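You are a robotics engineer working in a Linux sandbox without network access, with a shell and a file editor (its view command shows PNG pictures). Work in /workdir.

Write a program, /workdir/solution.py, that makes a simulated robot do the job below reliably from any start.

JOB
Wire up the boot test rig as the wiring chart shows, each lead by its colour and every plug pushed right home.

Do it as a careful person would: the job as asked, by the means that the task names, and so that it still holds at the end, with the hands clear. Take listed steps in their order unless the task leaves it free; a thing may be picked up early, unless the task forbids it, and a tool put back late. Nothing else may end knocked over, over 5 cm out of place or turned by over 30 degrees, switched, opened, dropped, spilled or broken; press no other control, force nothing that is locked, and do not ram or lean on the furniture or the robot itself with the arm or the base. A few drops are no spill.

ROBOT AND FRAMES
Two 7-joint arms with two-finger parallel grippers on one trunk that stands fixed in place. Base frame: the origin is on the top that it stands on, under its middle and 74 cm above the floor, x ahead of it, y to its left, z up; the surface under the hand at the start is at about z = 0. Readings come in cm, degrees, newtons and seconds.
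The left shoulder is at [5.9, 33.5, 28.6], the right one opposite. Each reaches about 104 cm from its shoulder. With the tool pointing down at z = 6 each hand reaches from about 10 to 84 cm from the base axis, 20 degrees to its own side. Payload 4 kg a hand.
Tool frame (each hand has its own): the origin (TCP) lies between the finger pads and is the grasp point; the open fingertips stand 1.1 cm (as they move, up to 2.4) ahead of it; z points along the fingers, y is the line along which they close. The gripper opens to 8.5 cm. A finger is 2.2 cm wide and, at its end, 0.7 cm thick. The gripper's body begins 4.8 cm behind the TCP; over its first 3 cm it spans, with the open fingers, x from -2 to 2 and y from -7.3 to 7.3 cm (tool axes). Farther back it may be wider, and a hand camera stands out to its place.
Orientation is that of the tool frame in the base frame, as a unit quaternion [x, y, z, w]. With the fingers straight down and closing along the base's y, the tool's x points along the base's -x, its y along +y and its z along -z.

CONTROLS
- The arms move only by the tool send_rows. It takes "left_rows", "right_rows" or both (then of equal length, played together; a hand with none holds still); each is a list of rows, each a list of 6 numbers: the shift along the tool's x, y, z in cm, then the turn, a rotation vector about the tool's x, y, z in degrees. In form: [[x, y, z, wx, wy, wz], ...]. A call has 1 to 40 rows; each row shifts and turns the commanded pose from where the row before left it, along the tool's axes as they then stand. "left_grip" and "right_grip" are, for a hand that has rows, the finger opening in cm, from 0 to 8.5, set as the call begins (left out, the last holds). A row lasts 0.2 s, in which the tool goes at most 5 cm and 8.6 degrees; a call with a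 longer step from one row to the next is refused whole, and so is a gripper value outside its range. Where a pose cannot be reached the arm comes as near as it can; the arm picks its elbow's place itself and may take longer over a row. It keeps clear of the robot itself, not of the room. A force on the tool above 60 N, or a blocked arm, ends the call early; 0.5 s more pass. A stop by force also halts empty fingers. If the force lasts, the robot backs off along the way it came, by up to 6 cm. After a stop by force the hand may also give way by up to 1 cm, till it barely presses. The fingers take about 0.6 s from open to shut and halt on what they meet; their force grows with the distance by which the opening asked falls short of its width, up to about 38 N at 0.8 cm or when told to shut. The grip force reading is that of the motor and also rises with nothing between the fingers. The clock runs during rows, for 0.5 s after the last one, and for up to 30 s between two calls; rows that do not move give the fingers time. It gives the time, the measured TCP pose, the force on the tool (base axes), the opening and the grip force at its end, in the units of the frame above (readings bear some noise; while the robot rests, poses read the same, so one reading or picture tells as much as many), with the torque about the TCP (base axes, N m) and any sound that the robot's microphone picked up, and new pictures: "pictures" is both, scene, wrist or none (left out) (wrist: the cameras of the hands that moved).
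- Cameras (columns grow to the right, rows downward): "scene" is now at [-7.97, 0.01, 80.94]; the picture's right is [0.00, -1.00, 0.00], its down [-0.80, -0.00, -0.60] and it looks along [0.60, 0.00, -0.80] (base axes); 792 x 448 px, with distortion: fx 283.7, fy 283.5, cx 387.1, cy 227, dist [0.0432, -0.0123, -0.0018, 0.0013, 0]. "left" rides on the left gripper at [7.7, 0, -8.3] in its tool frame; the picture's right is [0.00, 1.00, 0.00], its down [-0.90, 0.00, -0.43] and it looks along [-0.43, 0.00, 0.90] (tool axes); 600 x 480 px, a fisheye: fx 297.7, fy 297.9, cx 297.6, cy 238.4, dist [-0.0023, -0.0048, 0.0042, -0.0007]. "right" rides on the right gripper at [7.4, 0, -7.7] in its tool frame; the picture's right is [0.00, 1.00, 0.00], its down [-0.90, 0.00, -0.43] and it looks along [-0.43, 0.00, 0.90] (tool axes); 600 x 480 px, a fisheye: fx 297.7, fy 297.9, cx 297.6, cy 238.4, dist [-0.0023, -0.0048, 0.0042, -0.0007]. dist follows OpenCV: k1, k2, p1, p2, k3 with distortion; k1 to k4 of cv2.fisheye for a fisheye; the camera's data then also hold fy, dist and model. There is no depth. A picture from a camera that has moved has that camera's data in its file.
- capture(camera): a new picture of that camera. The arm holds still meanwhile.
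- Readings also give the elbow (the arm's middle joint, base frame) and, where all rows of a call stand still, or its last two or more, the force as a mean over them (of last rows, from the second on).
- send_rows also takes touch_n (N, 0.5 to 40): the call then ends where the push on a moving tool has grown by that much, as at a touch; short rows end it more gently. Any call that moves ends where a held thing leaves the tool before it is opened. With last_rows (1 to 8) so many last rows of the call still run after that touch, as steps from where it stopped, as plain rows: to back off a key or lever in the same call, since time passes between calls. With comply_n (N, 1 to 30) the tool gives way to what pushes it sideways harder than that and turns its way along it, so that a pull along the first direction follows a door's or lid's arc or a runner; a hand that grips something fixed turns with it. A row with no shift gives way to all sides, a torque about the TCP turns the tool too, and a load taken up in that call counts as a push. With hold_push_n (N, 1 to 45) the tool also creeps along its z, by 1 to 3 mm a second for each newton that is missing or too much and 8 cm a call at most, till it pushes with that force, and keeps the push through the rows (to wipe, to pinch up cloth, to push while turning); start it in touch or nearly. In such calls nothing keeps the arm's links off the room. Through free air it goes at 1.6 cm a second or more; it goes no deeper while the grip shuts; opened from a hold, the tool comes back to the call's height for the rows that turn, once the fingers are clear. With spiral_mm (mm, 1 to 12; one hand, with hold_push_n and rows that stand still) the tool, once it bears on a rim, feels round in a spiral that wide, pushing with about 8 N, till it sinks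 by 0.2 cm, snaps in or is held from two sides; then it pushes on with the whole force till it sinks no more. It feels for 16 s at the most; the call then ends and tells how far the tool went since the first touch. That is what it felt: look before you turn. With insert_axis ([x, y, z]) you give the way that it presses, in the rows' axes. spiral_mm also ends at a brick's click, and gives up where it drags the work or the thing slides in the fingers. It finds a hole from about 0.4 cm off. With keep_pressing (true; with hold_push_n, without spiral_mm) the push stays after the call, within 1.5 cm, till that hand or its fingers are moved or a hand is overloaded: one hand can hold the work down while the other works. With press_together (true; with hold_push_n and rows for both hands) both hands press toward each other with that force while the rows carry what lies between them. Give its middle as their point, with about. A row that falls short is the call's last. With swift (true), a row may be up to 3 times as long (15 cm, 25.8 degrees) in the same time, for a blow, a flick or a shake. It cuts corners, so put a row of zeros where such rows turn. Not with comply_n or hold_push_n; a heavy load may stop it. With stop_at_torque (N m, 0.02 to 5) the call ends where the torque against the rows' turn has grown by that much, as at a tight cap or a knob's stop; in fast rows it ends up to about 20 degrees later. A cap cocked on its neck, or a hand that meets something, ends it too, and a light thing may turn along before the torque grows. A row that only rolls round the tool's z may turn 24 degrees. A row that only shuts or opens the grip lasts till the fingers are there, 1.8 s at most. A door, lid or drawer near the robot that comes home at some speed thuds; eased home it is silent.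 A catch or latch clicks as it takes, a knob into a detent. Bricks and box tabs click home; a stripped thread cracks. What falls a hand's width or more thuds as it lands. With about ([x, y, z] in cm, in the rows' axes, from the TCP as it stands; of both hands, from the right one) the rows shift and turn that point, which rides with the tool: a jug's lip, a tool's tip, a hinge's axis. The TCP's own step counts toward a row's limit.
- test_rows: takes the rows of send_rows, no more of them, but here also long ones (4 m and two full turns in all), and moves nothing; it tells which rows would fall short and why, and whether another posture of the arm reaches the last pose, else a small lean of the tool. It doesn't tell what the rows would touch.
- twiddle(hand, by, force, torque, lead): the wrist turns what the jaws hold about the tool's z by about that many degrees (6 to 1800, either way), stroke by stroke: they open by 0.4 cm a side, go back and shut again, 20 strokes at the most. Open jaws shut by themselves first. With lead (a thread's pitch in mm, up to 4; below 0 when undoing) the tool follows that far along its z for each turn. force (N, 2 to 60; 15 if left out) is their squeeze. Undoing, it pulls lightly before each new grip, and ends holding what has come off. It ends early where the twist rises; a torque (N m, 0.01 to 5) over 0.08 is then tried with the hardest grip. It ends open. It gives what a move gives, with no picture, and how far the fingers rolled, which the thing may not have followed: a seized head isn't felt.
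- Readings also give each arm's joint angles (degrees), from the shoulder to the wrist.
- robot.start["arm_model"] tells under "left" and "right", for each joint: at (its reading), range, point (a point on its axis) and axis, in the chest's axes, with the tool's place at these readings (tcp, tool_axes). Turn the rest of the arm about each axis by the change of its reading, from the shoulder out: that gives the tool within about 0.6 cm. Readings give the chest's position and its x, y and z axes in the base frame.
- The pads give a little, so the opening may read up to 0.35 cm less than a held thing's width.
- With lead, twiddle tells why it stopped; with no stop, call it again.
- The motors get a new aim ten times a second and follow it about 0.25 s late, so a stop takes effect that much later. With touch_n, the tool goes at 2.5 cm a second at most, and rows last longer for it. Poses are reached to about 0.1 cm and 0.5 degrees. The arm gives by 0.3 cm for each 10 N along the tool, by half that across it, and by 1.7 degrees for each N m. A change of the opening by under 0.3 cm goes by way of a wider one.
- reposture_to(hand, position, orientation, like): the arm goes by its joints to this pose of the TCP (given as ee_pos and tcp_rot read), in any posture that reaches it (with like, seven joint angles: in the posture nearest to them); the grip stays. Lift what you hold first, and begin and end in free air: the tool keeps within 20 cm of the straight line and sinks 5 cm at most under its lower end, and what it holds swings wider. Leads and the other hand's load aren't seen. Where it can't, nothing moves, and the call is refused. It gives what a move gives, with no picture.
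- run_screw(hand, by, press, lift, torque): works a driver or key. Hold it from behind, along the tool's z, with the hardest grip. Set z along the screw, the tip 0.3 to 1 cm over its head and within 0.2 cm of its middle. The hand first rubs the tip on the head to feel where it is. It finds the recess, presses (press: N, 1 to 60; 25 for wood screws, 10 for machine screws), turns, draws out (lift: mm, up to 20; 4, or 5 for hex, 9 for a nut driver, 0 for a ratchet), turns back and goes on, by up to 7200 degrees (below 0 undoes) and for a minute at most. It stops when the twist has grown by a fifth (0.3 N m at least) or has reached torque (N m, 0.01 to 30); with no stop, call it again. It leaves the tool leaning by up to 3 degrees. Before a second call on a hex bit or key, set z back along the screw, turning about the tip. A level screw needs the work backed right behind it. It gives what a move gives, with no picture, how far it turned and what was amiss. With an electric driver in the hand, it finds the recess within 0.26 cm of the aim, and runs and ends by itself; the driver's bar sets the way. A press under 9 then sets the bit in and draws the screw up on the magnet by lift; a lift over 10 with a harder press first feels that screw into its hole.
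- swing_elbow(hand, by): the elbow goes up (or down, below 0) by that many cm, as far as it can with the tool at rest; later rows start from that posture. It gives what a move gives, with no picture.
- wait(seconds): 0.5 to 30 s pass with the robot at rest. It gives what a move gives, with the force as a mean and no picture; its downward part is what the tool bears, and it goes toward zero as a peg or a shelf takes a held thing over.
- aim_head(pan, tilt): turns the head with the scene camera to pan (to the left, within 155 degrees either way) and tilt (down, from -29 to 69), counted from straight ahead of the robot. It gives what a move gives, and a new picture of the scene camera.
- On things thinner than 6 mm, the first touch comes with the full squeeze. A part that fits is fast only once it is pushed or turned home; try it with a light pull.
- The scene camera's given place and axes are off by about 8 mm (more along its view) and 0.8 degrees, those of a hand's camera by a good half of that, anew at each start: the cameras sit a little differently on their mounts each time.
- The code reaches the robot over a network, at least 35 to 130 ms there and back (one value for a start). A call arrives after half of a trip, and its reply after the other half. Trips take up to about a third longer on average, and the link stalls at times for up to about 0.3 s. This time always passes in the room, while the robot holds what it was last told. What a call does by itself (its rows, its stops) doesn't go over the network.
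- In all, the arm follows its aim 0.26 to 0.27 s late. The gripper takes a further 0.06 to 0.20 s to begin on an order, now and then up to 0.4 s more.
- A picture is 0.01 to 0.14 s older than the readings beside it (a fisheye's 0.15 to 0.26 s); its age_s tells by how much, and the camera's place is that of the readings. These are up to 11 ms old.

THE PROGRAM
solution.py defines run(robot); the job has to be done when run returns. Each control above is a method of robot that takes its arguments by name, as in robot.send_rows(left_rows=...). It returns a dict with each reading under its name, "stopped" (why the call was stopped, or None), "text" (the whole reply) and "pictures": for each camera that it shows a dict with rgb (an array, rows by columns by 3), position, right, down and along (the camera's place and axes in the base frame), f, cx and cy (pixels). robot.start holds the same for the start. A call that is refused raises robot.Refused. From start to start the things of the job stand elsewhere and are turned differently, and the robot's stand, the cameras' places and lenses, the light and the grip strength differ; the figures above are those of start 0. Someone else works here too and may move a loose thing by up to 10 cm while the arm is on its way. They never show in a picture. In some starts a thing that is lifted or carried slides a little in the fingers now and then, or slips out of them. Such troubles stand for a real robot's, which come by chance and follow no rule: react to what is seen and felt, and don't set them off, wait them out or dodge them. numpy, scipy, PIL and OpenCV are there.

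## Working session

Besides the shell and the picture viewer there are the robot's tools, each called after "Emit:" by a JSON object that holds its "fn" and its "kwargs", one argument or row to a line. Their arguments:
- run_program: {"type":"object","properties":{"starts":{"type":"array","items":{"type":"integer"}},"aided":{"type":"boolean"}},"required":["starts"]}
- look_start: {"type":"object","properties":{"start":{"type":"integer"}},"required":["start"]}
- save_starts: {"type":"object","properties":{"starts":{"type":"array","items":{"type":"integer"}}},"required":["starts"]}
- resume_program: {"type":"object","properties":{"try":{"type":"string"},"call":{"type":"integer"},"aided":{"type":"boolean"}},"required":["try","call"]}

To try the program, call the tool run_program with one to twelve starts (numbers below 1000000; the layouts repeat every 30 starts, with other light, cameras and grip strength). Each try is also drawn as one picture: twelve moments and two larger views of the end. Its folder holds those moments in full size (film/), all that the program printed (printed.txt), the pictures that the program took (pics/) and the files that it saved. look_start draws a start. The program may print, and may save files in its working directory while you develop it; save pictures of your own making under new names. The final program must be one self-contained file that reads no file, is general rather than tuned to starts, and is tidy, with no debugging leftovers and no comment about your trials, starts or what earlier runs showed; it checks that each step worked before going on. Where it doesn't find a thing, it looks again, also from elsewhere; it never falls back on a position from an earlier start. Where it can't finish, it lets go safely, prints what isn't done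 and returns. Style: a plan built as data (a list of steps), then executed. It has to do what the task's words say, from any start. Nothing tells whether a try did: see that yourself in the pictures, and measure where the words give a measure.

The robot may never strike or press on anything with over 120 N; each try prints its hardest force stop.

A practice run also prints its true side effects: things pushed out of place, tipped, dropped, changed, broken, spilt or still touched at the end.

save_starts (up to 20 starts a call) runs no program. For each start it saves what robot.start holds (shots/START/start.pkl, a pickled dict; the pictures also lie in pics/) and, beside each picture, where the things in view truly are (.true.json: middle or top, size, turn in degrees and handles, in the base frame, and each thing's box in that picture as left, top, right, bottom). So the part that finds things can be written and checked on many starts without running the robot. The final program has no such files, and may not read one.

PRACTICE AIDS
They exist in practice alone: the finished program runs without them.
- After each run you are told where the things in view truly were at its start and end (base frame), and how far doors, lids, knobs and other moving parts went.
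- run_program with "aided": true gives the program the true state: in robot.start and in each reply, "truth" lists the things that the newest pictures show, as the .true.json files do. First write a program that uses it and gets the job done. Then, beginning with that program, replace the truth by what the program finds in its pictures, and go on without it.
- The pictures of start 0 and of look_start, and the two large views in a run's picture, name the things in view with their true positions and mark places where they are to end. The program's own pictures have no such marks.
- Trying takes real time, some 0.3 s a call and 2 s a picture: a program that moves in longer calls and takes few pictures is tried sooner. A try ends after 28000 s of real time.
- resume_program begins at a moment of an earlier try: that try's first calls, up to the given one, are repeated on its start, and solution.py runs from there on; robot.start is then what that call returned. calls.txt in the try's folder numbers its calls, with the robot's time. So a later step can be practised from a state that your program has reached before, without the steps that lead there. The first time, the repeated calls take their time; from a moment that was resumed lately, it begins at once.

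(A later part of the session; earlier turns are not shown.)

Emit:
{"fn": "run_program", "kwargs": {
  "starts": [412,400,405,416,392,408,390,391,393,394,395,396]
}}

```text
start 412: the program ran to its end; ended at 428 s after 248 calls; force stops 0; side effects: none; picture: runs/056_start412/film.png
truly, at the start (base frame, cm): black lead middle [15.3, 20.5, 0.2]; black banana plug middle [24.2, 27.2, 0.6], turned -77.0 degrees; black banana plug middle [26.2, 18.4, 0.6], turned -77.0 degrees; red lead middle [21.4, -1.4, 0.3]; red banana plug middle [28.1, 7.9, 0.6], turned -58.0 degrees; red banana plug middle [32.4, -0.7, 0.6], turned -62.0 degrees; blue lead middle [30.2, 0.3, 0.2]; blue slim usb plug middle [40.8, 1.5, 0.4], turned -108.0 degrees; blue wide usb plug middle [38.2, -7.1, 0.5], turned -108.0 degrees; white lead middle [28.2, -18.8, 0.2]; white slim usb plug middle [37.9, -14.2, 0.4], turned -90.0 degrees; white wide usb plug middle [38.1, -23.2, 0.5], turned -90.0 degrees
truly, at the end (base frame, cm): black lead middle [34.7, 13.4, 2.8]; black banana plug middle [44.0, 21.9, 5.0], turned -90.0 degrees; black banana plug middle [44.0, 5.0, 5.0], turned -90.0 degrees; red lead middle [34.8, 8.9, 2.5]; red banana plug middle [44.0, 17.1, 5.0], turned -90.0 degrees; red banana plug middle [44.0, 0.5, 5.0], turned -90.0 degrees; blue lead middle [34.3, -10.9, 2.9]; blue slim usb plug middle [43.5, -5.5, 5.1], turned -90.0 degrees; blue wide usb plug middle [43.6, -16.6, 5.1], turned -91.0 degrees; white lead middle [34.2, -27.5, 3.1]; white slim usb plug middle [43.5, -21.4, 5.1], turned -90.0 degrees; white wide usb plug middle [43.6, -33.5, 5.1], turned -90.0 degrees
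Plug red into tester +: its plug didn't snap in
All eight plugs are home.

start 400: the program ran to its end; ended at 803 s after 389 calls; force stops 0; side effects: none; picture: runs/056_start400/film.png
truly, at the start (base frame, cm): black lead middle [21.1, 36.8, 0.2]; black banana plug middle [31.7, 40.2, 0.6], turned -96.0 degrees; black banana plug middle [30.7, 31.3, 0.6], turned -96.0 degrees; red lead middle [15.0, 12.6, 0.3]; red banana plug middle [23.1, 20.6, 0.6], turned -69.0 degrees; red banana plug middle [26.0, 12.2, 0.6], turned -68.0 degrees; blue lead middle [17.0, 4.4, 0.3]; blue slim usb plug middle [27.8, 5.2, 0.4], turned -108.0 degrees; blue wide usb plug middle [24.6, -3.2, 0.5], turned -112.0 degrees; white lead middle [16.0, -16.5, 0.2]; white slim usb plug middle [26.6, -18.3, 0.4], turned -125.0 degrees; white wide usb plug middle [21.5, -25.8, 0.5], turned -125.0 degrees
truly, at the end (base frame, cm): black lead middle [24.8, 23.3, 2.5]; black banana plug middle [34.0, 31.9, 5.0], turned -90.0 degrees; black banana plug middle [34.0, 15.0, 5.0], turned -90.0 degrees; red lead middle [24.7, 18.8, 2.5]; red banana plug middle [34.0, 27.1, 5.0], turned -90.0 degrees; red banana plug middle [34.0, 10.5, 5.0], turned -90.0 degrees; blue lead middle [24.5, -0.7, 2.9]; blue slim usb plug middle [33.5, 4.5, 5.0], turned -90.0 degrees; blue wide usb plug middle [33.6, -6.6, 5.1], turned -90.0 degrees; white lead middle [24.3, -17.5, 3.0]; white slim usb plug middle [33.5, -11.4, 5.0], turned -90.0 degrees; white wide usb plug middle [33.6, -23.5, 5.1], turned -90.0 degrees
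Plug black into supply -: its plug lay out of reach
Plug red into supply +: the fingers couldn't get at its plug
Plug blue into tester USB: its plug lay out of reach
Plug blue into tester USB: its plug lay out of reach
Plug blue into tester USB: its plug lay out of reach
Plug blue into tester USB: the fingers couldn't get at its plug
Plug white into charger 5V: its plug lay out of reach
All eight plugs are home.

start 405: the program ran to its end; ended at 544 s after 287 calls; force stops 0; side effects: none; picture: runs/056_start405/film.png
truly, at the start (base frame, cm): black lead middle [29.3, 22.3, 0.2]; black banana plug middle [39.0, 27.7, 0.6], turned -85.0 degrees; black banana plug middle [39.8, 18.7, 0.6], turned -85.0 degrees; red lead middle [21.1, -2.7, 0.2]; red banana plug middle [32.2, -4.2, 0.6], turned -122.0 degrees; red banana plug middle [27.4, -11.9, 0.6], turned -122.0 degrees; blue lead middle [24.8, -20.5, 0.2]; blue slim usb plug middle [35.3, -18.3, 0.4], turned -103.0 degrees; blue wide usb plug middle [33.4, -27.1, 0.5], turned -103.0 degrees; white lead middle [19.4, -35.8, 0.2]; white slim usb plug middle [29.9, -37.5, 0.4], turned -125.0 degrees; white wide usb plug middle [24.9, -45.0, 0.5], turned -125.0 degrees
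truly, at the end (base frame, cm): black lead middle [29.8, 3.0, 2.7]; black banana plug middle [39.0, 11.9, 5.0], turned -90.0 degrees; black banana plug middle [39.0, -5.0, 5.0], turned -90.0 degrees; red lead middle [29.8, -1.1, 2.6]; red banana plug middle [39.0, 7.1, 5.0], turned -90.0 degrees; red banana plug middle [39.0, -9.5, 5.0], turned -90.0 degrees; blue lead middle [29.2, -21.1, 3.0]; blue slim usb plug middle [38.5, -15.5, 5.0], turned -90.0 degrees; blue wide usb plug middle [38.6, -26.6, 5.1], turned -90.0 degrees; white lead middle [29.3, -37.4, 3.0]; white slim usb plug middle [38.5, -31.4, 5.0], turned -90.0 degrees; white wide usb plug middle [38.6, -43.5, 5.1], turned -90.0 degrees
Plug black into tester -: its plug lay out of reach
Plug black into supply -: its plug lay out of reach
Plug white into meter IN: its plug lay out of reach
Plug white into charger 5V: its plug lay out of reach
All eight plugs are home.

start 416: the program ran to its end; ended at 458 s after 259 calls; force stops 0; side effects: none; picture: runs/056_start416/film.png
truly, at the start (base frame, cm): black lead middle [16.5, 24.1, 0.2]; black banana plug middle [27.6, 23.2, 0.6], turned -118.0 degrees; black banana plug middle [23.3, 15.3, 0.6], turned -118.0 degrees; red lead middle [17.3, 4.8, 0.2]; red banana plug middle [28.0, 7.8, 0.6], turned -98.0 degrees; red banana plug middle [26.7, -1.1, 0.6], turned -98.0 degrees; blue lead middle [19.2, -12.2, 0.2]; blue slim usb plug middle [29.9, -13.1, 0.4], turned -120.0 degrees; blue wide usb plug middle [25.5, -21.0, 0.5], turned -120.0 degrees; white lead middle [18.9, -34.7, 0.2]; white slim usb plug middle [25.7, -26.5, 0.4], turned -65.0 degrees; white wide usb plug middle [29.7, -34.6, 0.5], turned -65.0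 degrees
truly, at the end (base frame, cm): black lead middle [24.7, 8.3, 2.8]; black banana plug middle [34.0, 16.9, 5.0], turned -90.0 degrees; black banana plug middle [34.0, 0.0, 5.0], turned -90.0 degrees; red lead middle [24.7, 3.9, 2.7]; red banana plug middle [34.0, 12.1, 5.0], turned -90.0 degrees; red banana plug middle [34.0, -4.5, 5.0], turned -90.0 degrees; blue lead middle [24.2, -16.0, 3.1]; blue slim usb plug middle [33.5, -10.5, 5.0], turned -91.0 degrees; blue wide usb plug middle [33.6, -21.6, 5.1], turned -90.0 degrees; white lead middle [24.3, -32.6, 2.9]; white slim usb plug middle [33.5, -26.4, 5.1], turned -91.0 degrees; white wide usb plug middle [33.6, -38.5, 5.1], turned -91.0 degrees
Plug white into charger 5V: its plug lay out of reach
Plug white into meter IN: its plug lay out of reach
All eight plugs are home.

start 392: the program ran to its end; ended at 545 s after 281 calls; force stops 0; side effects: none; picture: runs/056_start392/film.png
truly, at the start (base frame, cm): black lead middle [19.5, 21.3, 0.2]; black banana plug middle [30.1, 24.9, 0.6], turned -95.0 degrees; black banana plug middle [29.2, 15.9, 0.6], turned -96.0 degrees; red lead middle [14.3, 7.1, 0.2]; red banana plug middle [25.1, 10.0, 0.6], turned -98.0 degrees; red banana plug middle [23.8, 1.1, 0.6], turned -98.0 degrees; blue lead middle [11.7, -11.0, 0.2]; blue slim usb plug middle [21.1, -6.0, 0.4], turned -87.0 degrees; blue wide usb plug middle [21.7, -15.0, 0.5], turned -87.0 degrees; white lead middle [19.0, -32.3, 0.2]; white slim usb plug middle [27.4, -25.6, 0.4], turned -76.0 degrees; white wide usb plug middle [29.6, -34.3, 0.5], turned -76.0 degrees
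truly, at the end (base frame, cm): black lead middle [24.7, 8.3, 2.8]; black banana plug middle [34.0, 16.9, 5.0], turned -90.0 degrees; black banana plug middle [34.0, 0.0, 5.0], turned -90.0 degrees; red lead middle [24.7, 3.8, 2.7]; red banana plug middle [34.0, 12.1, 5.0], turned -90.0 degrees; red banana plug middle [34.0, -4.5, 5.0], turned -90.0 degrees; blue lead middle [24.2, -16.1, 3.1]; blue slim usb plug middle [33.5, -10.5, 5.1], turned -90.0 degrees; blue wide usb plug middle [33.6, -21.6, 5.1], turned -90.0 degrees; white lead middle [24.3, -32.5, 3.1]; white slim usb plug middle [33.5, -26.4, 5.1], turned -90.0 degrees; white wide usb plug middle [33.6, -38.5, 5.1], turned -90.0 degrees
Plug black into supply -: its plug lay out of reach
Plug white into charger 5V: its plug lay out of reach
Plug white into meter IN: its plug lay out of reach
All eight plugs are home.

start 408: the program ran to its end; ended at 446 s after 259 calls; force stops 0; side effects: none; picture: runs/056_start408/film.png
truly, at the start (base frame, cm): black lead middle [28.5, 20.2, 0.2]; black banana plug middle [38.3, 25.6, 0.6], turned -85.0 degrees; black banana plug middle [39.0, 16.6, 0.6], turned -85.0 degrees; red lead middle [21.8, 3.2, 0.2]; red banana plug middle [31.4, 8.9, 0.6], turned -83.0 degrees; red banana plug middle [32.5, 0.0, 0.6], turned -83.0 degrees; blue lead middle [27.4, -16.7, 0.3]; blue slim usb plug middle [37.2, -12.5, 0.4], turned -92.0 degrees; blue wide usb plug middle [37.1, -21.5, 0.5], turned -94.0 degrees; white lead middle [29.3, -18.2, 0.2]; white slim usb plug middle [40.2, -17.8, 0.4], turned -112.0 degrees; white wide usb plug middle [36.5, -26.1, 0.5], turned -106.0 degrees
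truly, at the end (base frame, cm): black lead middle [34.8, 13.4, 2.7]; black banana plug middle [44.0, 21.9, 5.0], turned -90.0 degrees; black banana plug middle [44.0, 5.0, 5.0], turned -90.0 degrees; red lead middle [34.7, 9.0, 2.8]; red banana plug middle [44.0, 17.1, 5.0], turned -90.0 degrees; red banana plug middle [44.0, 0.5, 5.0], turned -90.0 degrees; blue lead middle [34.2, -11.1, 3.0]; blue slim usb plug middle [43.5, -5.5, 5.0], turned -90.0 degrees; blue wide usb plug middle [43.6, -16.6, 5.1], turned -90.0 degrees; white lead middle [34.2, -27.5, 3.1]; white slim usb plug middle [43.5, -21.4, 5.1], turned -90.0 degrees; white wide usb plug middle [43.6, -33.5, 5.1], turned -90.0 degrees
Plug red into supply +: the fingers couldn't get at its plug
Plug white into meter IN: its plug lay out of reach
All eight plugs are home.

start 390: the program ran to its end; ended at 373 s after 208 calls; force stops 0; side effects: none; picture: runs/056_start390/film.png
truly, at the start (base frame, cm): black lead middle [27.0, 26.0, 0.2]; black banana plug middle [36.0, 32.7, 0.6], turned -77.0 degrees; black banana plug middle [37.9, 23.9, 0.6], turned -77.0 degrees; red lead middle [28.9, 8.7, 0.2]; red banana plug middle [39.1, 13.1, 0.6], turned -90.0 degrees; red banana plug middle [39.0, 4.1, 0.6], turned -90.0 degrees; blue lead middle [24.3, -8.4, 0.2]; blue slim usb plug middle [33.2, -2.3, 0.4], turned -81.0 degrees; blue wide usb plug middle [34.8, -11.2, 0.5], turned -81.0 degrees; white lead middle [27.9, -21.7, 0.2]; white slim usb plug middle [37.7, -17.5, 0.4], turned -92.0 degrees; white wide usb plug middle [37.5, -26.5, 0.5], turned -92.0 degrees
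truly, at the end (base frame, cm): black lead middle [34.7, 13.4, 2.7]; black banana plug middle [44.0, 21.9, 5.0], turned -90.0 degrees; black banana plug middle [44.0, 5.0, 5.0], turned -90.0 degrees; red lead middle [34.8, 8.7, 2.6]; red banana plug middle [44.0, 17.1, 5.0], turned -90.0 degrees; red banana plug middle [44.0, 0.5, 5.0], turned -90.0 degrees; blue lead middle [34.3, -11.1, 2.8]; blue slim usb plug middle [43.5, -5.5, 5.0], turned -90.0 degrees; blue wide usb plug middle [43.6, -16.6, 5.1], turned -90.0 degrees; white lead middle [34.3, -27.5, 3.0]; white slim usb plug middle [43.5, -21.4, 5.1], turned -90.0 degrees; white wide usb plug middle [43.6, -33.5, 5.0], turned -90.0 degrees
All eight plugs are home.

start 391: the program ran to its end; ended at 445 s after 243 calls; force stops 0; side effects: none; picture: runs/056_start391/film.png
truly, at the start (base frame, cm): black lead middle [23.2, 22.0, 0.2]; black banana plug middle [29.0, 31.5, 0.6], turned -55.0 degrees; black banana plug middle [34.2, 24.1, 0.6], turned -55.0 degrees; red lead middle [28.5, 9.6, 0.2]; red banana plug middle [39.6, 8.4, 0.6], turned -120.0 degrees; red banana plug middle [35.1, 0.6, 0.6], turned -120.0 degrees; blue lead middle [27.5, -9.2, 0.2]; blue slim usb plug middle [38.2, -8.8, 0.4], turned -113.0 degrees; blue wide usb plug middle [34.8, -17.1, 0.5], turned -113.0 degrees; white lead middle [20.7, -32.7, 0.2]; white slim usb plug middle [26.6, -23.8, 0.4], turned -59.0 degrees; white wide usb plug middle [31.5, -31.4, 0.5], turned -59.0 degrees
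truly, at the end (base frame, cm): black lead middle [34.7, 13.4, 2.8]; black banana plug middle [44.0, 21.9, 5.0], turned -90.0 degrees; black banana plug middle [44.0, 5.0, 5.0], turned -90.0 degrees; red lead middle [34.7, 8.9, 2.6]; red banana plug middle [44.0, 17.1, 5.0], turned -90.0 degrees; red banana plug middle [44.0, 0.5, 5.0], turned -90.0 degrees; blue lead middle [34.2, -11.1, 3.1]; blue slim usb plug middle [43.5, -5.5, 5.0], turned -90.0 degrees; blue wide usb plug middle [43.6, -16.6, 5.1], turned -90.0 degrees; white lead middle [34.3, -27.5, 3.0]; white slim usb plug middle [43.5, -21.4, 5.0], turned -90.0 degrees; white wide usb plug middle [43.6, -33.5, 5.1], turned -90.0 degrees
Plug white into meter IN: its plug lay out of reach
All eight plugs are home.

start 393: the program ran to its end; ended at 500 s after 278 calls; force stops 0; side effects: none; picture: runs/056_start393/film.png
truly, at the start (base frame, cm): black lead middle [24.9, 21.5, 0.2]; black banana plug middle [34.4, 27.2, 0.6], turned -83.0 degrees; black banana plug middle [35.5, 18.3, 0.6], turned -83.0 degrees; red lead middle [27.9, 7.2, 0.2]; red banana plug middle [37.4, 13.0, 0.6], turned -82.0 degrees; red banana plug middle [38.5, 4.0, 0.6], turned -82.0 degrees; blue lead middle [30.5, -14.4, 0.2]; blue slim usb plug middle [39.5, -8.5, 0.4], turned -82.0 degrees; blue wide usb plug middle [40.9, -17.4, 0.5], turned -82.0 degrees; white lead middle [19.1, -34.8, 0.2]; white slim usb plug middle [24.6, -25.6, 0.4], turned -56.0 degrees; white wide usb plug middle [29.8, -33.0, 0.5], turned -56.0 degrees
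truly, at the end (base frame, cm): black lead middle [34.7, 13.4, 2.8]; black banana plug middle [44.0, 21.9, 5.0], turned -90.0 degrees; black banana plug middle [44.0, 5.0, 5.0], turned -90.0 degrees; red lead middle [34.7, 8.9, 2.6]; red banana plug middle [44.0, 17.1, 5.0], turned -90.0 degrees; red banana plug middle [44.0, 0.5, 5.0], turned -90.0 degrees; blue lead middle [34.2, -11.1, 3.0]; blue slim usb plug middle [43.5, -5.5, 5.0], turned -90.0 degrees; blue wide usb plug middle [43.6, -16.6, 5.1], turned -90.0 degrees; white lead middle [34.3, -27.2, 2.9]; white slim usb plug middle [43.5, -21.4, 5.0], turned -90.0 degrees; white wide usb plug middle [43.6, -33.5, 5.1], turned -90.0 degrees
Plug white into meter IN: its plug lay out of reach
Plug white into meter IN: its plug lay out of reach
Plug white into charger 5V: its plug lay out of reach
All eight plugs are home.

start 394: the program ran to its end; ended at 367 s after 212 calls; force stops 0; side effects: none; picture: runs/056_start394/film.png
truly, at the start (base frame, cm): black lead middle [29.1, 29.1, 0.2]; black banana plug middle [40.0, 26.8, 0.6], turned -126.0 degrees; black banana plug middle [34.7, 19.5, 0.6], turned -126.0 degrees; red lead middle [30.0, 10.2, 0.2]; red banana plug middle [41.1, 10.5, 0.6], turned -112.0 degrees; red banana plug middle [37.7, 2.1, 0.6], turned -112.0 degrees; blue lead middle [26.1, -4.4, 0.2]; blue slim usb plug middle [36.6, -2.4, 0.4], turned -104.0 degrees; blue wide usb plug middle [34.5, -11.1, 0.5], turned -104.0 degrees; white lead middle [25.6, -27.8, 0.2]; white slim usb plug middle [36.1, -25.7, 0.4], turned -104.0 degrees; white wide usb plug middle [34.1, -34.5, 0.5], turned -104.0 degrees
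truly, at the end (base frame, cm): black lead middle [34.7, 13.4, 2.8]; black banana plug middle [44.0, 21.9, 5.0], turned -90.0 degrees; black banana plug middle [44.0, 5.0, 5.0], turned -90.0 degrees; red lead middle [34.7, 8.7, 2.7]; red banana plug middle [44.0, 17.1, 5.0], turned -90.0 degrees; red banana plug middle [44.0, 0.5, 5.0], turned -90.0 degrees; blue lead middle [34.2, -11.1, 3.1]; blue slim usb plug middle [43.5, -5.5, 5.1], turned -90.0 degrees; blue wide usb plug middle [43.6, -16.6, 5.1], turned -90.0 degrees; white lead middle [34.2, -27.5, 3.1]; white slim usb plug middle [43.5, -21.4, 5.0], turned -90.0 degrees; white wide usb plug middle [43.6, -33.5, 5.1], turned -90.0 degrees
All eight plugs are home.

start 395: the program ran to its end; ended at 388 s after 211 calls; force stops 0; side effects: none; picture: runs/056_start395/film.png
truly, at the start (base frame, cm): black lead middle [21.9, 26.3, 0.2]; black banana plug middle [31.4, 32.2, 0.6], turned -82.0 degrees; black banana plug middle [32.6, 23.3, 0.6], turned -82.0 degrees; red lead middle [27.3, 5.3, 0.2]; red banana plug middle [38.0, 5.7, 0.6], turned -107.0 degrees; red banana plug middle [35.3, -2.9, 0.6], turned -107.0 degrees; blue lead middle [19.7, -9.8, 0.2]; blue slim usb plug middle [26.5, -1.4, 0.4], turned -64.0 degrees; blue wide usb plug middle [30.5, -9.5, 0.5], turned -64.0 degrees; white lead middle [28.6, -34.7, 0.2]; white slim usb plug middle [38.2, -30.0, 0.4], turned -89.0 degrees; white wide usb plug middle [38.6, -39.0, 0.5], turned -89.0 degrees
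truly, at the end (base frame, cm): black lead middle [34.7, 13.3, 2.8]; black banana plug middle [44.0, 21.9, 5.0], turned -90.0 degrees; black banana plug middle [44.0, 5.0, 5.0], turned -90.0 degrees; red lead middle [34.8, 9.4, 2.7]; red banana plug middle [44.0, 17.1, 5.0], turned -90.0 degrees; red banana plug middle [44.0, 0.5, 5.0], turned -90.0 degrees; blue lead middle [34.2, -11.1, 3.1]; blue slim usb plug middle [43.5, -5.5, 5.1], turned -90.0 degrees; blue wide usb plug middle [43.6, -16.6, 5.1], turned -90.0 degrees; white lead middle [34.3, -27.5, 3.1]; white slim usb plug middle [43.5, -21.4, 5.0], turned -89.0 degrees; white wide usb plug middle [43.6, -33.5, 5.1], turned -90.0 degrees
All eight plugs are home.

start 396: the program ran to its end; ended at 478 s after 265 calls; force stops 0; side effects: none; picture: runs/056_start396/film.png
truly, at the start (base frame, cm): black lead middle [24.2, 26.0, 0.2]; black banana plug middle [34.1, 31.1, 0.6], turned -87.0 degrees; black banana plug middle [34.6, 22.1, 0.6], turned -87.0 degrees; red lead middle [21.8, 9.6, 0.2]; red banana plug middle [32.6, 12.4, 0.6], turned -99.0 degrees; red banana plug middle [31.2, 3.5, 0.6], turned -99.0 degrees; blue lead middle [20.6, -18.4, 0.2]; blue slim usb plug middle [26.2, -9.3, 0.4], turned -57.0 degrees; blue wide usb plug middle [31.3, -16.7, 0.5], turned -57.0 degrees; white lead middle [18.6, -32.8, 0.2]; white slim usb plug middle [28.9, -30.1, 0.4], turned -100.0 degrees; white wide usb plug middle [27.4, -39.0, 0.5], turned -100.0 degrees
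truly, at the end (base frame, cm): black lead middle [29.7, 8.4, 2.8]; black banana plug middle [39.0, 16.9, 5.0], turned -90.0 degrees; black banana plug middle [39.0, 0.0, 5.0], turned -90.0 degrees; red lead middle [29.7, 3.8, 2.6]; red banana plug middle [39.0, 12.1, 5.0], turned -90.0 degrees; red banana plug middle [39.0, -4.5, 5.0], turned -90.0 degrees; blue lead middle [29.2, -16.1, 3.1]; blue slim usb plug middle [38.5, -10.5, 5.1], turned -90.0 degrees; blue wide usb plug middle [38.6, -21.6, 5.1], turned -90.0 degrees; white lead middle [29.3, -32.5, 3.0]; white slim usb plug middle [38.5, -26.4, 5.0], turned -89.0 degrees; white wide usb plug middle [38.6, -38.5, 5.1], turned -90.0 degrees
Plug white into meter IN: its plug lay out of reach
Plug white into charger 5V: its plug lay out of reach
All eight plugs are home.
```

Emit:
{"fn": "run_program", "kwargs": {
  "starts": [397,398,399,401,402,403,404,406,407]
}}

```text
start 397: the program ran to its end; ended at 9875 s after 3463 calls; force stops 0; side effects: none; picture: runs/057_start397/film.png
truly, at the start (base frame, cm): black lead middle [23.4, 20.9, 0.2]; black banana plug middle [34.3, 22.9, 0.6], turned -103.0 degrees; black banana plug middle [32.2, 14.2, 0.6], turned -103.0 degrees; red lead middle [23.4, -7.2, 0.2]; red banana plug middle [32.1, -0.4, 0.6], turned -76.0 degrees; red banana plug middle [34.4, -9.1, 0.6], turned -76.0 degrees; blue lead middle [14.1, -8.3, 0.3]; blue slim usb plug middle [24.1, -4.4, 0.5], turned -92.0 degrees; blue wide usb plug middle [23.6, -13.4, 0.5], turned -94.0 degrees; white lead middle [21.7, -36.2, 0.2]; white slim usb plug middle [27.5, -27.2, 0.4], turned -57.0 degrees; white wide usb plug middle [32.4, -34.7, 0.5], turned -57.0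 degrees
truly, at the end (base frame, cm): black lead middle [29.7, 8.4, 2.8]; black banana plug middle [39.0, 16.9, 5.0], turned -90.0 degrees; black banana plug middle [39.0, 0.0, 5.0], turned -90.0 degrees; red lead middle [29.8, 3.5, 2.5]; red banana plug middle [39.0, 12.1, 5.0], turned -90.0 degrees; red banana plug middle [39.0, -4.5, 5.0], turned -90.0 degrees; blue lead middle [16.2, -6.2, 0.3]; blue slim usb plug middle [27.7, -0.1, 0.6], turned -78.0 degrees; blue wide usb plug middle [23.6, -13.4, 0.5], turned -94.0 degrees; white lead middle [28.1, -33.0, 1.5]; white slim usb plug middle [34.6, -21.6, 0.4], turned -49.0 degrees; white wide usb plug middle [38.6, -38.5, 5.0], turned -89.0 degrees
.0 cm)
Plug blue into meter OUT: the fingers didn't get a square hold (they closed to 0.0 cm)
Grip the plug for meter OUT: the fingers didn't get a square hold (they closed to 0.0 cm)
Grip the plug for meter OUT: the fingers didn't get a square hold (they closed to 0.0 cm)
Plug blue into meter OUT: the fingers didn't get a square hold (they closed to 0.0 cm)
Grip the plug for meter OUT: the fingers didn't get a square hold (they closed to 0.0 cm)
Grip the plug for meter OUT: the fingers didn't get a square hold (they closed to 0.0 cm)
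Plug blue into meter OUT: the fingers didn't get a square hold (they closed to 0.0 cm)
Grip the plug for tester USB: the fingers didn't get a square hold (they closed to 0.0 cm)
Grip the plug for tester USB: the fingers didn't get a square hold (they closed to 0.0 cm)
Grip the plug for tester USB: the fingers didn't get a square hold (they closed to 0.0 cm)
Plug blue into tester USB: the fingers didn't get a square hold (they closed to 0.0 cm)
Grip the plug for tester USB: the fingers didn't get a square hold (they closed to 0.0 cm)
Grip the plug for tester USB: the fingers didn't get a square hold (they closed to 0.0 cm)
Grip the plug for tester USB: the fingers didn't get a square hold (they closed to 0.0 cm)
Plug blue into tester USB: the fingers didn't get a square hold (they closed to 0.0 cm)
Grip the plug for tester USB: the fingers didn't get a square hold (they closed to 0.0 cm)
Grip the plug for tester USB: the fingers didn't get a square hold (they closed to 0.0 cm)
Grip the plug for tester USB: the fingers didn't get a square hold (they closed to 0.0 cm)
Plug blue into tester USB: the fingers didn't get a square hold (they closed to 0.0 cm)
Grip the plug for tester USB: the fingers didn't get a square hold (they closed to 0.0 cm)
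Grip the plug for tester USB: the fingers didn't get a square hold (they closed to 0.0 cm)
Grip the plug for tester USB: the fingers didn't get a square hold (they closed to 0.0 cm)
Plug blue into tester USB: the fingers didn't get a square hold (they closed to 0.0 cm)
Grip the plug for tester USB: the fingers didn't get a square hold (they closed to 0.0 cm)
Grip the plug for tester USB: the fingers didn't get a square hold (they closed to 0.0 cm)
Grip the plug for tester USB: the fingers didn't get a square hold (they closed to 0.0 cm)
Plug blue into tester USB: the fingers didn't get a square hold (they closed to 0.0 cm)
Not done: blue in tester USB, blue in meter OUT, white in meter IN

start 398: the program ran to its end; ended at 454 s after 241 calls; force stops 0; side effects: none; picture: runs/057_start398/film.png
truly, at the start (base frame, cm): black lead middle [12.0, 18.0, 0.2]; black banana plug middle [22.5, 21.9, 0.6], turned -93.0 degrees; black banana plug middle [21.9, 12.9, 0.6], turned -93.0 degrees; red lead middle [19.6, -5.9, 0.2]; red banana plug middle [28.9, 0.3, 0.6], turned -80.0 degrees; red banana plug middle [30.5, -8.5, 0.6], turned -80.0 degrees; blue lead middle [25.2, -16.6, 0.2]; blue slim usb plug middle [35.9, -17.7, 0.4], turned -121.0 degrees; blue wide usb plug middle [31.4, -25.5, 0.5], turned -121.0 degrees; white lead middle [20.4, -32.1, 0.2]; white slim usb plug middle [31.1, -32.3, 0.4], turned -116.0 degrees; white wide usb plug middle [27.2, -40.4, 0.5], turned -116.0 degrees
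truly, at the end (base frame, cm): black lead middle [29.7, 8.4, 2.8]; black banana plug middle [39.0, 16.9, 5.0], turned -90.0 degrees; black banana plug middle [39.0, 0.0, 5.0], turned -90.0 degrees; red lead middle [29.7, 3.9, 2.7]; red banana plug middle [39.0, 12.1, 5.0], turned -90.0 degrees; red banana plug middle [39.0, -4.5, 5.0], turned -91.0 degrees; blue lead middle [29.2, -16.2, 3.0]; blue slim usb plug middle [38.5, -10.6, 5.0], turned -88.0 degrees; blue wide usb plug middle [38.6, -21.6, 5.1], turned -90.0 degrees; white lead middle [29.3, -32.5, 3.0]; white slim usb plug middle [38.5, -26.4, 5.0], turned -90.0 degrees; white wide usb plug middle [38.6, -38.5, 5.1], turned -90.0 degrees
Plug white into charger 5V: its plug lay out of reach
All eight plugs are home.

start 399: the program ran to its end; ended at 395 s after 222 calls; force stops 0; side effects: none; picture: runs/057_start399/film.png
truly, at the start (base frame, cm): black lead middle [24.4, 20.1, 0.2]; black banana plug middle [35.4, 22.0, 0.6], turned -105.0 degrees; black banana plug middle [33.2, 13.3, 0.6], turned -105.0 degrees; red lead middle [16.2, 6.7, 0.2]; red banana plug middle [24.9, 13.7, 0.6], turned -75.0 degrees; red banana plug middle [27.2, 5.0, 0.6], turned -75.0 degrees; blue lead middle [20.0, -4.3, 0.2]; blue slim usb plug middle [30.6, -5.7, 0.4], turned -123.0 degrees; blue wide usb plug middle [25.8, -13.4, 0.5], turned -123.0 degrees; white lead middle [18.1, -25.2, 0.2]; white slim usb plug middle [26.8, -19.0, 0.4], turned -79.0 degrees; white wide usb plug middle [28.6, -27.8, 0.5], turned -79.0 degrees
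truly, at the end (base frame, cm): black lead middle [29.8, 18.5, 2.7]; black banana plug middle [39.0, 26.9, 5.0], turned -90.0 degrees; black banana plug middle [39.0, 10.0, 5.0], turned -90.0 degrees; red lead middle [29.7, 13.9, 2.8]; red banana plug middle [39.0, 22.1, 5.0], turned -90.0 degrees; red banana plug middle [39.0, 5.5, 5.0], turned -90.0 degrees; blue lead middle [29.2, -6.1, 3.1]; blue slim usb plug middle [38.5, -0.5, 5.0], turned -90.0 degrees; blue wide usb plug middle [38.6, -11.6, 5.1], turned -90.0 degrees; white lead middle [29.3, -22.5, 3.1]; white slim usb plug middle [38.5, -16.4, 5.0], turned -90.0 degrees; white wide usb plug middle [38.6, -28.5, 5.1], turned -90.0 degrees
All eight plugs are home.

start 401: the program ran to its end; ended at 481 s after 252 calls; force stops 0; side effects: none; picture: runs/057_start401/film.png
truly, at the start (base frame, cm): black lead middle [26.2, 13.5, 0.2]; black banana plug middle [32.4, 22.2, 0.6], turned -55.0 degrees; black banana plug middle [37.6, 14.9, 0.6], turned -55.0 degrees; red lead middle [24.3, 0.1, 0.2]; red banana plug middle [30.8, 9.2, 0.6], turned -59.0 degrees; red banana plug middle [35.4, 1.4, 0.6], turned -59.0 degrees; blue lead middle [24.1, -17.5, 0.2]; blue slim usb plug middle [34.4, -14.4, 0.4], turned -98.0 degrees; blue wide usb plug middle [33.2, -23.3, 0.5], turned -98.0 degrees; white lead middle [23.1, -39.7, 0.2]; white slim usb plug middle [28.5, -30.4, 0.4], turned -55.0 degrees; white wide usb plug middle [33.7, -37.7, 0.5], turned -55.0 degrees
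truly, at the end (base frame, cm): black lead middle [34.8, 9.0, 2.7]; black banana plug middle [44.0, 16.9, 5.0], turned -90.0 degrees; black banana plug middle [44.0, 0.0, 5.0], turned -90.0 degrees; red lead middle [34.7, 3.8, 2.6]; red banana plug middle [44.0, 12.1, 5.0], turned -90.0 degrees; red banana plug middle [44.0, -4.5, 5.0], turned -90.0 degrees; blue lead middle [34.2, -16.1, 3.0]; blue slim usb plug middle [43.5, -10.5, 5.0], turned -90.0 degrees; blue wide usb plug middle [43.6, -21.6, 5.1], turned -90.0 degrees; white lead middle [34.3, -32.5, 3.0]; white slim usb plug middle [43.5, -26.4, 5.0], turned -90.0 degrees; white wide usb plug middle [43.6, -38.5, 5.1], turned -90.0 degrees
Plug red into supply +: the fingers couldn't get at its plug
Plug white into meter IN: its plug lay out of reach
All eight plugs are home.

start 402: the program ran to its end; ended at 382 s after 219 calls; force stops 0; side effects: none; picture: runs/057_start402/film.png
truly, at the start (base frame, cm): black lead middle [26.7, 25.5, 0.2]; black banana plug middle [37.0, 29.8, 0.6], turned -91.0 degrees; black banana plug middle [36.8, 20.8, 0.6], turned -91.0 degrees; red lead middle [27.4, 8.9, 0.2]; red banana plug middle [35.7, 16.3, 0.6], turned -72.0 degrees; red banana plug middle [38.5, 7.7, 0.6], turned -72.0 degrees; blue lead middle [29.4, -11.7, 0.2]; blue slim usb plug middle [39.8, -9.4, 0.4], turned -103.0 degrees; blue wide usb plug middle [38.0, -18.3, 0.5], turned -103.0 degrees; white lead middle [21.8, -34.5, 0.2]; white slim usb plug middle [30.4, -28.1, 0.4], turned -78.0 degrees; white wide usb plug middle [32.4, -36.9, 0.5], turned -78.0 degrees
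truly, at the end (base frame, cm): black lead middle [34.7, 13.4, 2.8]; black banana plug middle [44.0, 21.9, 5.0], turned -90.0 degrees; black banana plug middle [44.0, 5.0, 5.0], turned -90.0 degrees; red lead middle [34.7, 8.8, 2.6]; red banana plug middle [44.0, 17.1, 5.0], turned -90.0 degrees; red banana plug middle [44.0, 0.5, 5.0], turned -90.0 degrees; blue lead middle [34.2, -11.1, 3.1]; blue slim usb plug middle [43.5, -5.5, 5.0], turned -90.0 degrees; blue wide usb plug middle [43.6, -16.6, 5.1], turned -90.0 degrees; white lead middle [34.2, -27.5, 3.2]; white slim usb plug middle [43.5, -21.4, 5.0], turned -89.0 degrees; white wide usb plug middle [43.6, -33.5, 5.1], turned -90.0 degrees
All eight plugs are home.

start 403: the program ran to its end; ended at 404 s after 217 calls; force stops 0; side effects: none; picture: runs/057_start403/film.png
truly, at the start (base frame, cm): black lead middle [21.1, 31.0, 0.2]; black banana plug middle [32.1, 32.5, 0.6], turned -106.0 degrees; black banana plug middle [29.6, 23.8, 0.6], turned -106.0 degrees; red lead middle [29.3, 13.9, 0.2]; red banana plug middle [37.8, 21.2, 0.6], turned -73.0 degrees; red banana plug middle [40.4, 12.6, 0.6], turned -73.0 degrees; blue lead middle [23.2, -6.7, 0.2]; blue slim usb plug middle [32.6, -1.6, 0.4], turned -86.0 degrees; blue wide usb plug middle [33.4, -10.5, 0.5], turned -86.0 degrees; white lead middle [15.9, -18.3, 0.2]; white slim usb plug middle [25.3, -13.3, 0.4], turned -87.0 degrees; white wide usb plug middle [25.9, -22.3, 0.5], turned -87.0 degrees
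truly, at the end (base frame, cm): black lead middle [34.7, 18.4, 2.8]; black banana plug middle [44.0, 26.9, 5.0], turned -90.0 degrees; black banana plug middle [44.0, 10.0, 5.0], turned -90.0 degrees; red lead middle [34.7, 13.7, 2.7]; red banana plug middle [44.0, 22.1, 5.0], turned -90.0 degrees; red banana plug middle [44.0, 5.5, 5.0], turned -90.0 degrees; blue lead middle [34.2, -6.1, 3.1]; blue slim usb plug middle [43.5, -0.5, 5.0], turned -90.0 degrees; blue wide usb plug middle [43.6, -11.6, 5.1], turned -90.0 degrees; white lead middle [34.3, -22.5, 3.1]; white slim usb plug middle [43.5, -16.4, 5.1], turned -90.0 degrees; white wide usb plug middle [43.6, -28.5, 5.1], turned -90.0 degrees
All eight plugs are home.

start 404: the program ran to its end; ended at 501 s after 263 calls; force stops 0; side effects: none; picture: runs/057_start404/film.png
truly, at the start (base frame, cm): black lead middle [27.6, 24.5, 0.2]; black banana plug middle [36.3, 31.4, 0.6], turned -75.0 degrees; black banana plug middle [38.6, 22.7, 0.6], turned -75.0 degrees; red lead middle [28.1, 10.1, 0.2]; red banana plug middle [36.6, 13.4, 0.6], turned -75.0 degrees; red banana plug middle [38.9, 4.8, 0.6], turned -75.0 degrees; blue lead middle [21.4, 4.2, 0.2]; blue slim usb plug middle [32.1, 4.1, 0.4], turned -115.0 degrees; blue wide usb plug middle [28.4, -4.1, 0.5], turned -115.0 degrees; white lead middle [25.4, -8.9, 0.2]; white slim usb plug middle [36.4, -8.3, 0.4], turned -117.0 degrees; white wide usb plug middle [32.4, -16.4, 0.5], turned -117.0 degrees
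truly, at the end (base frame, cm): black lead middle [34.8, 19.0, 2.7]; black banana plug middle [44.0, 26.9, 5.0], turned -90.0 degrees; black banana plug middle [44.0, 10.0, 5.0], turned -90.0 degrees; red lead middle [35.3, 15.9, 2.8]; red banana plug middle [44.0, 22.1, 5.0], turned -90.0 degrees; red banana plug middle [44.0, 5.5, 5.0], turned -90.0 degrees; blue lead middle [34.4, -6.7, 2.8]; blue slim usb plug middle [43.5, -0.5, 5.1], turned -91.0 degrees; blue wide usb plug middle [43.6, -11.6, 5.0], turned -90.0 degrees; white lead middle [34.3, -23.3, 3.2]; white slim usb plug middle [43.5, -16.4, 5.1], turned -90.0 degrees; white wide usb plug middle [43.6, -28.5, 5.1], turned -90.0 degrees
Plug blue into tester USB: the fingers couldn't get at its plug
Plug red into supply +: the fingers couldn't get at its plug
Plug red into tester +: its plug lay out of reach
All eight plugs are home.

start 406: the program ran to its end; ended at 435 s after 235 calls; force stops 0; side effects: none; picture: runs/057_start406/film.png
truly, at the start (base frame, cm): black lead middle [23.3, 23.9, 0.2]; black banana plug middle [33.6, 28.2, 0.6], turned -91.0 degrees; black banana plug middle [33.4, 19.2, 0.6], turned -91.0 degrees; red lead middle [28.6, -0.9, 0.2]; red banana plug middle [38.0, 5.1, 0.6], turned -81.0 degrees; red banana plug middle [39.4, -3.8, 0.6], turned -81.0 degrees; blue lead middle [24.9, -12.0, 0.3]; blue slim usb plug middle [32.0, -4.0, 0.5], turned -66.0 degrees; blue wide usb plug middle [35.7, -12.3, 0.5], turned -67.0 degrees; white lead middle [21.3, -30.7, 0.2]; white slim usb plug middle [30.6, -25.4, 0.4], turned -85.0 degrees; white wide usb plug middle [31.5, -34.4, 0.5], turned -85.0 degrees
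truly, at the end (base frame, cm): black lead middle [34.7, 8.4, 2.8]; black banana plug middle [44.0, 16.9, 5.0], turned -90.0 degrees; black banana plug middle [44.0, 0.0, 5.0], turned -90.0 degrees; red lead middle [34.7, 3.7, 2.7]; red banana plug middle [44.0, 12.1, 5.0], turned -90.0 degrees; red banana plug middle [44.0, -4.5, 5.0], turned -90.0 degrees; blue lead middle [34.2, -16.1, 3.0]; blue slim usb plug middle [43.5, -10.5, 5.1], turned -90.0 degrees; blue wide usb plug middle [43.6, -21.6, 5.1], turned -90.0 degrees; white lead middle [34.2, -32.5, 3.2]; white slim usb plug middle [43.5, -26.4, 5.0], turned -90.0 degrees; white wide usb plug middle [43.6, -38.5, 5.1], turned -90.0 degrees
Plug blue into tester USB: the fingers couldn't get at its plug
All eight plugs are home.

start 407: the program ran to its end; ended at 408 s after 220 calls; force stops 0; side effects: none; picture: runs/057_start407/film.png
truly, at the start (base frame, cm): black lead middle [14.5, 15.2, 0.2]; black banana plug middle [20.1, 24.9, 0.6], turned -54.0 degrees; black banana plug middle [25.4, 17.6, 0.6], turned -54.0 degrees; red lead middle [18.4, -4.8, 0.3]; red banana plug middle [24.3, 4.6, 0.6], turned -56.0 degrees; red banana plug middle [29.4, -2.8, 0.6], turned -56.0 degrees; blue lead middle [12.5, -8.8, 0.2]; blue slim usb plug middle [22.0, -3.8, 0.4], turned -87.0 degrees; blue wide usb plug middle [22.6, -12.8, 0.5], turned -87.0 degrees; white lead middle [20.1, -19.2, 0.2]; white slim usb plug middle [30.0, -15.0, 0.4], turned -92.0 degrees; white wide usb plug middle [29.7, -24.0, 0.5], turned -92.0 degrees
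truly, at the end (base frame, cm): black lead middle [24.8, 13.4, 2.7]; black banana plug middle [34.0, 21.9, 5.0], turned -90.0 degrees; black banana plug middle [34.0, 5.0, 5.0], turned -90.0 degrees; red lead middle [24.7, 8.9, 2.8]; red banana plug middle [34.0, 17.1, 5.0], turned -90.0 degrees; red banana plug middle [34.0, 0.5, 5.0], turned -90.0 degrees; blue lead middle [24.2, -11.0, 3.1]; blue slim usb plug middle [33.5, -5.5, 5.1], turned -91.0 degrees; blue wide usb plug middle [33.6, -16.6, 5.1], turned -90.0 degrees; white lead middle [24.2, -27.4, 3.2]; white slim usb plug middle [33.5, -21.4, 5.1], turned -90.0 degrees; white wide usb plug middle [33.6, -33.5, 5.1], turned -91.0 degrees
All eight plugs are home.
```

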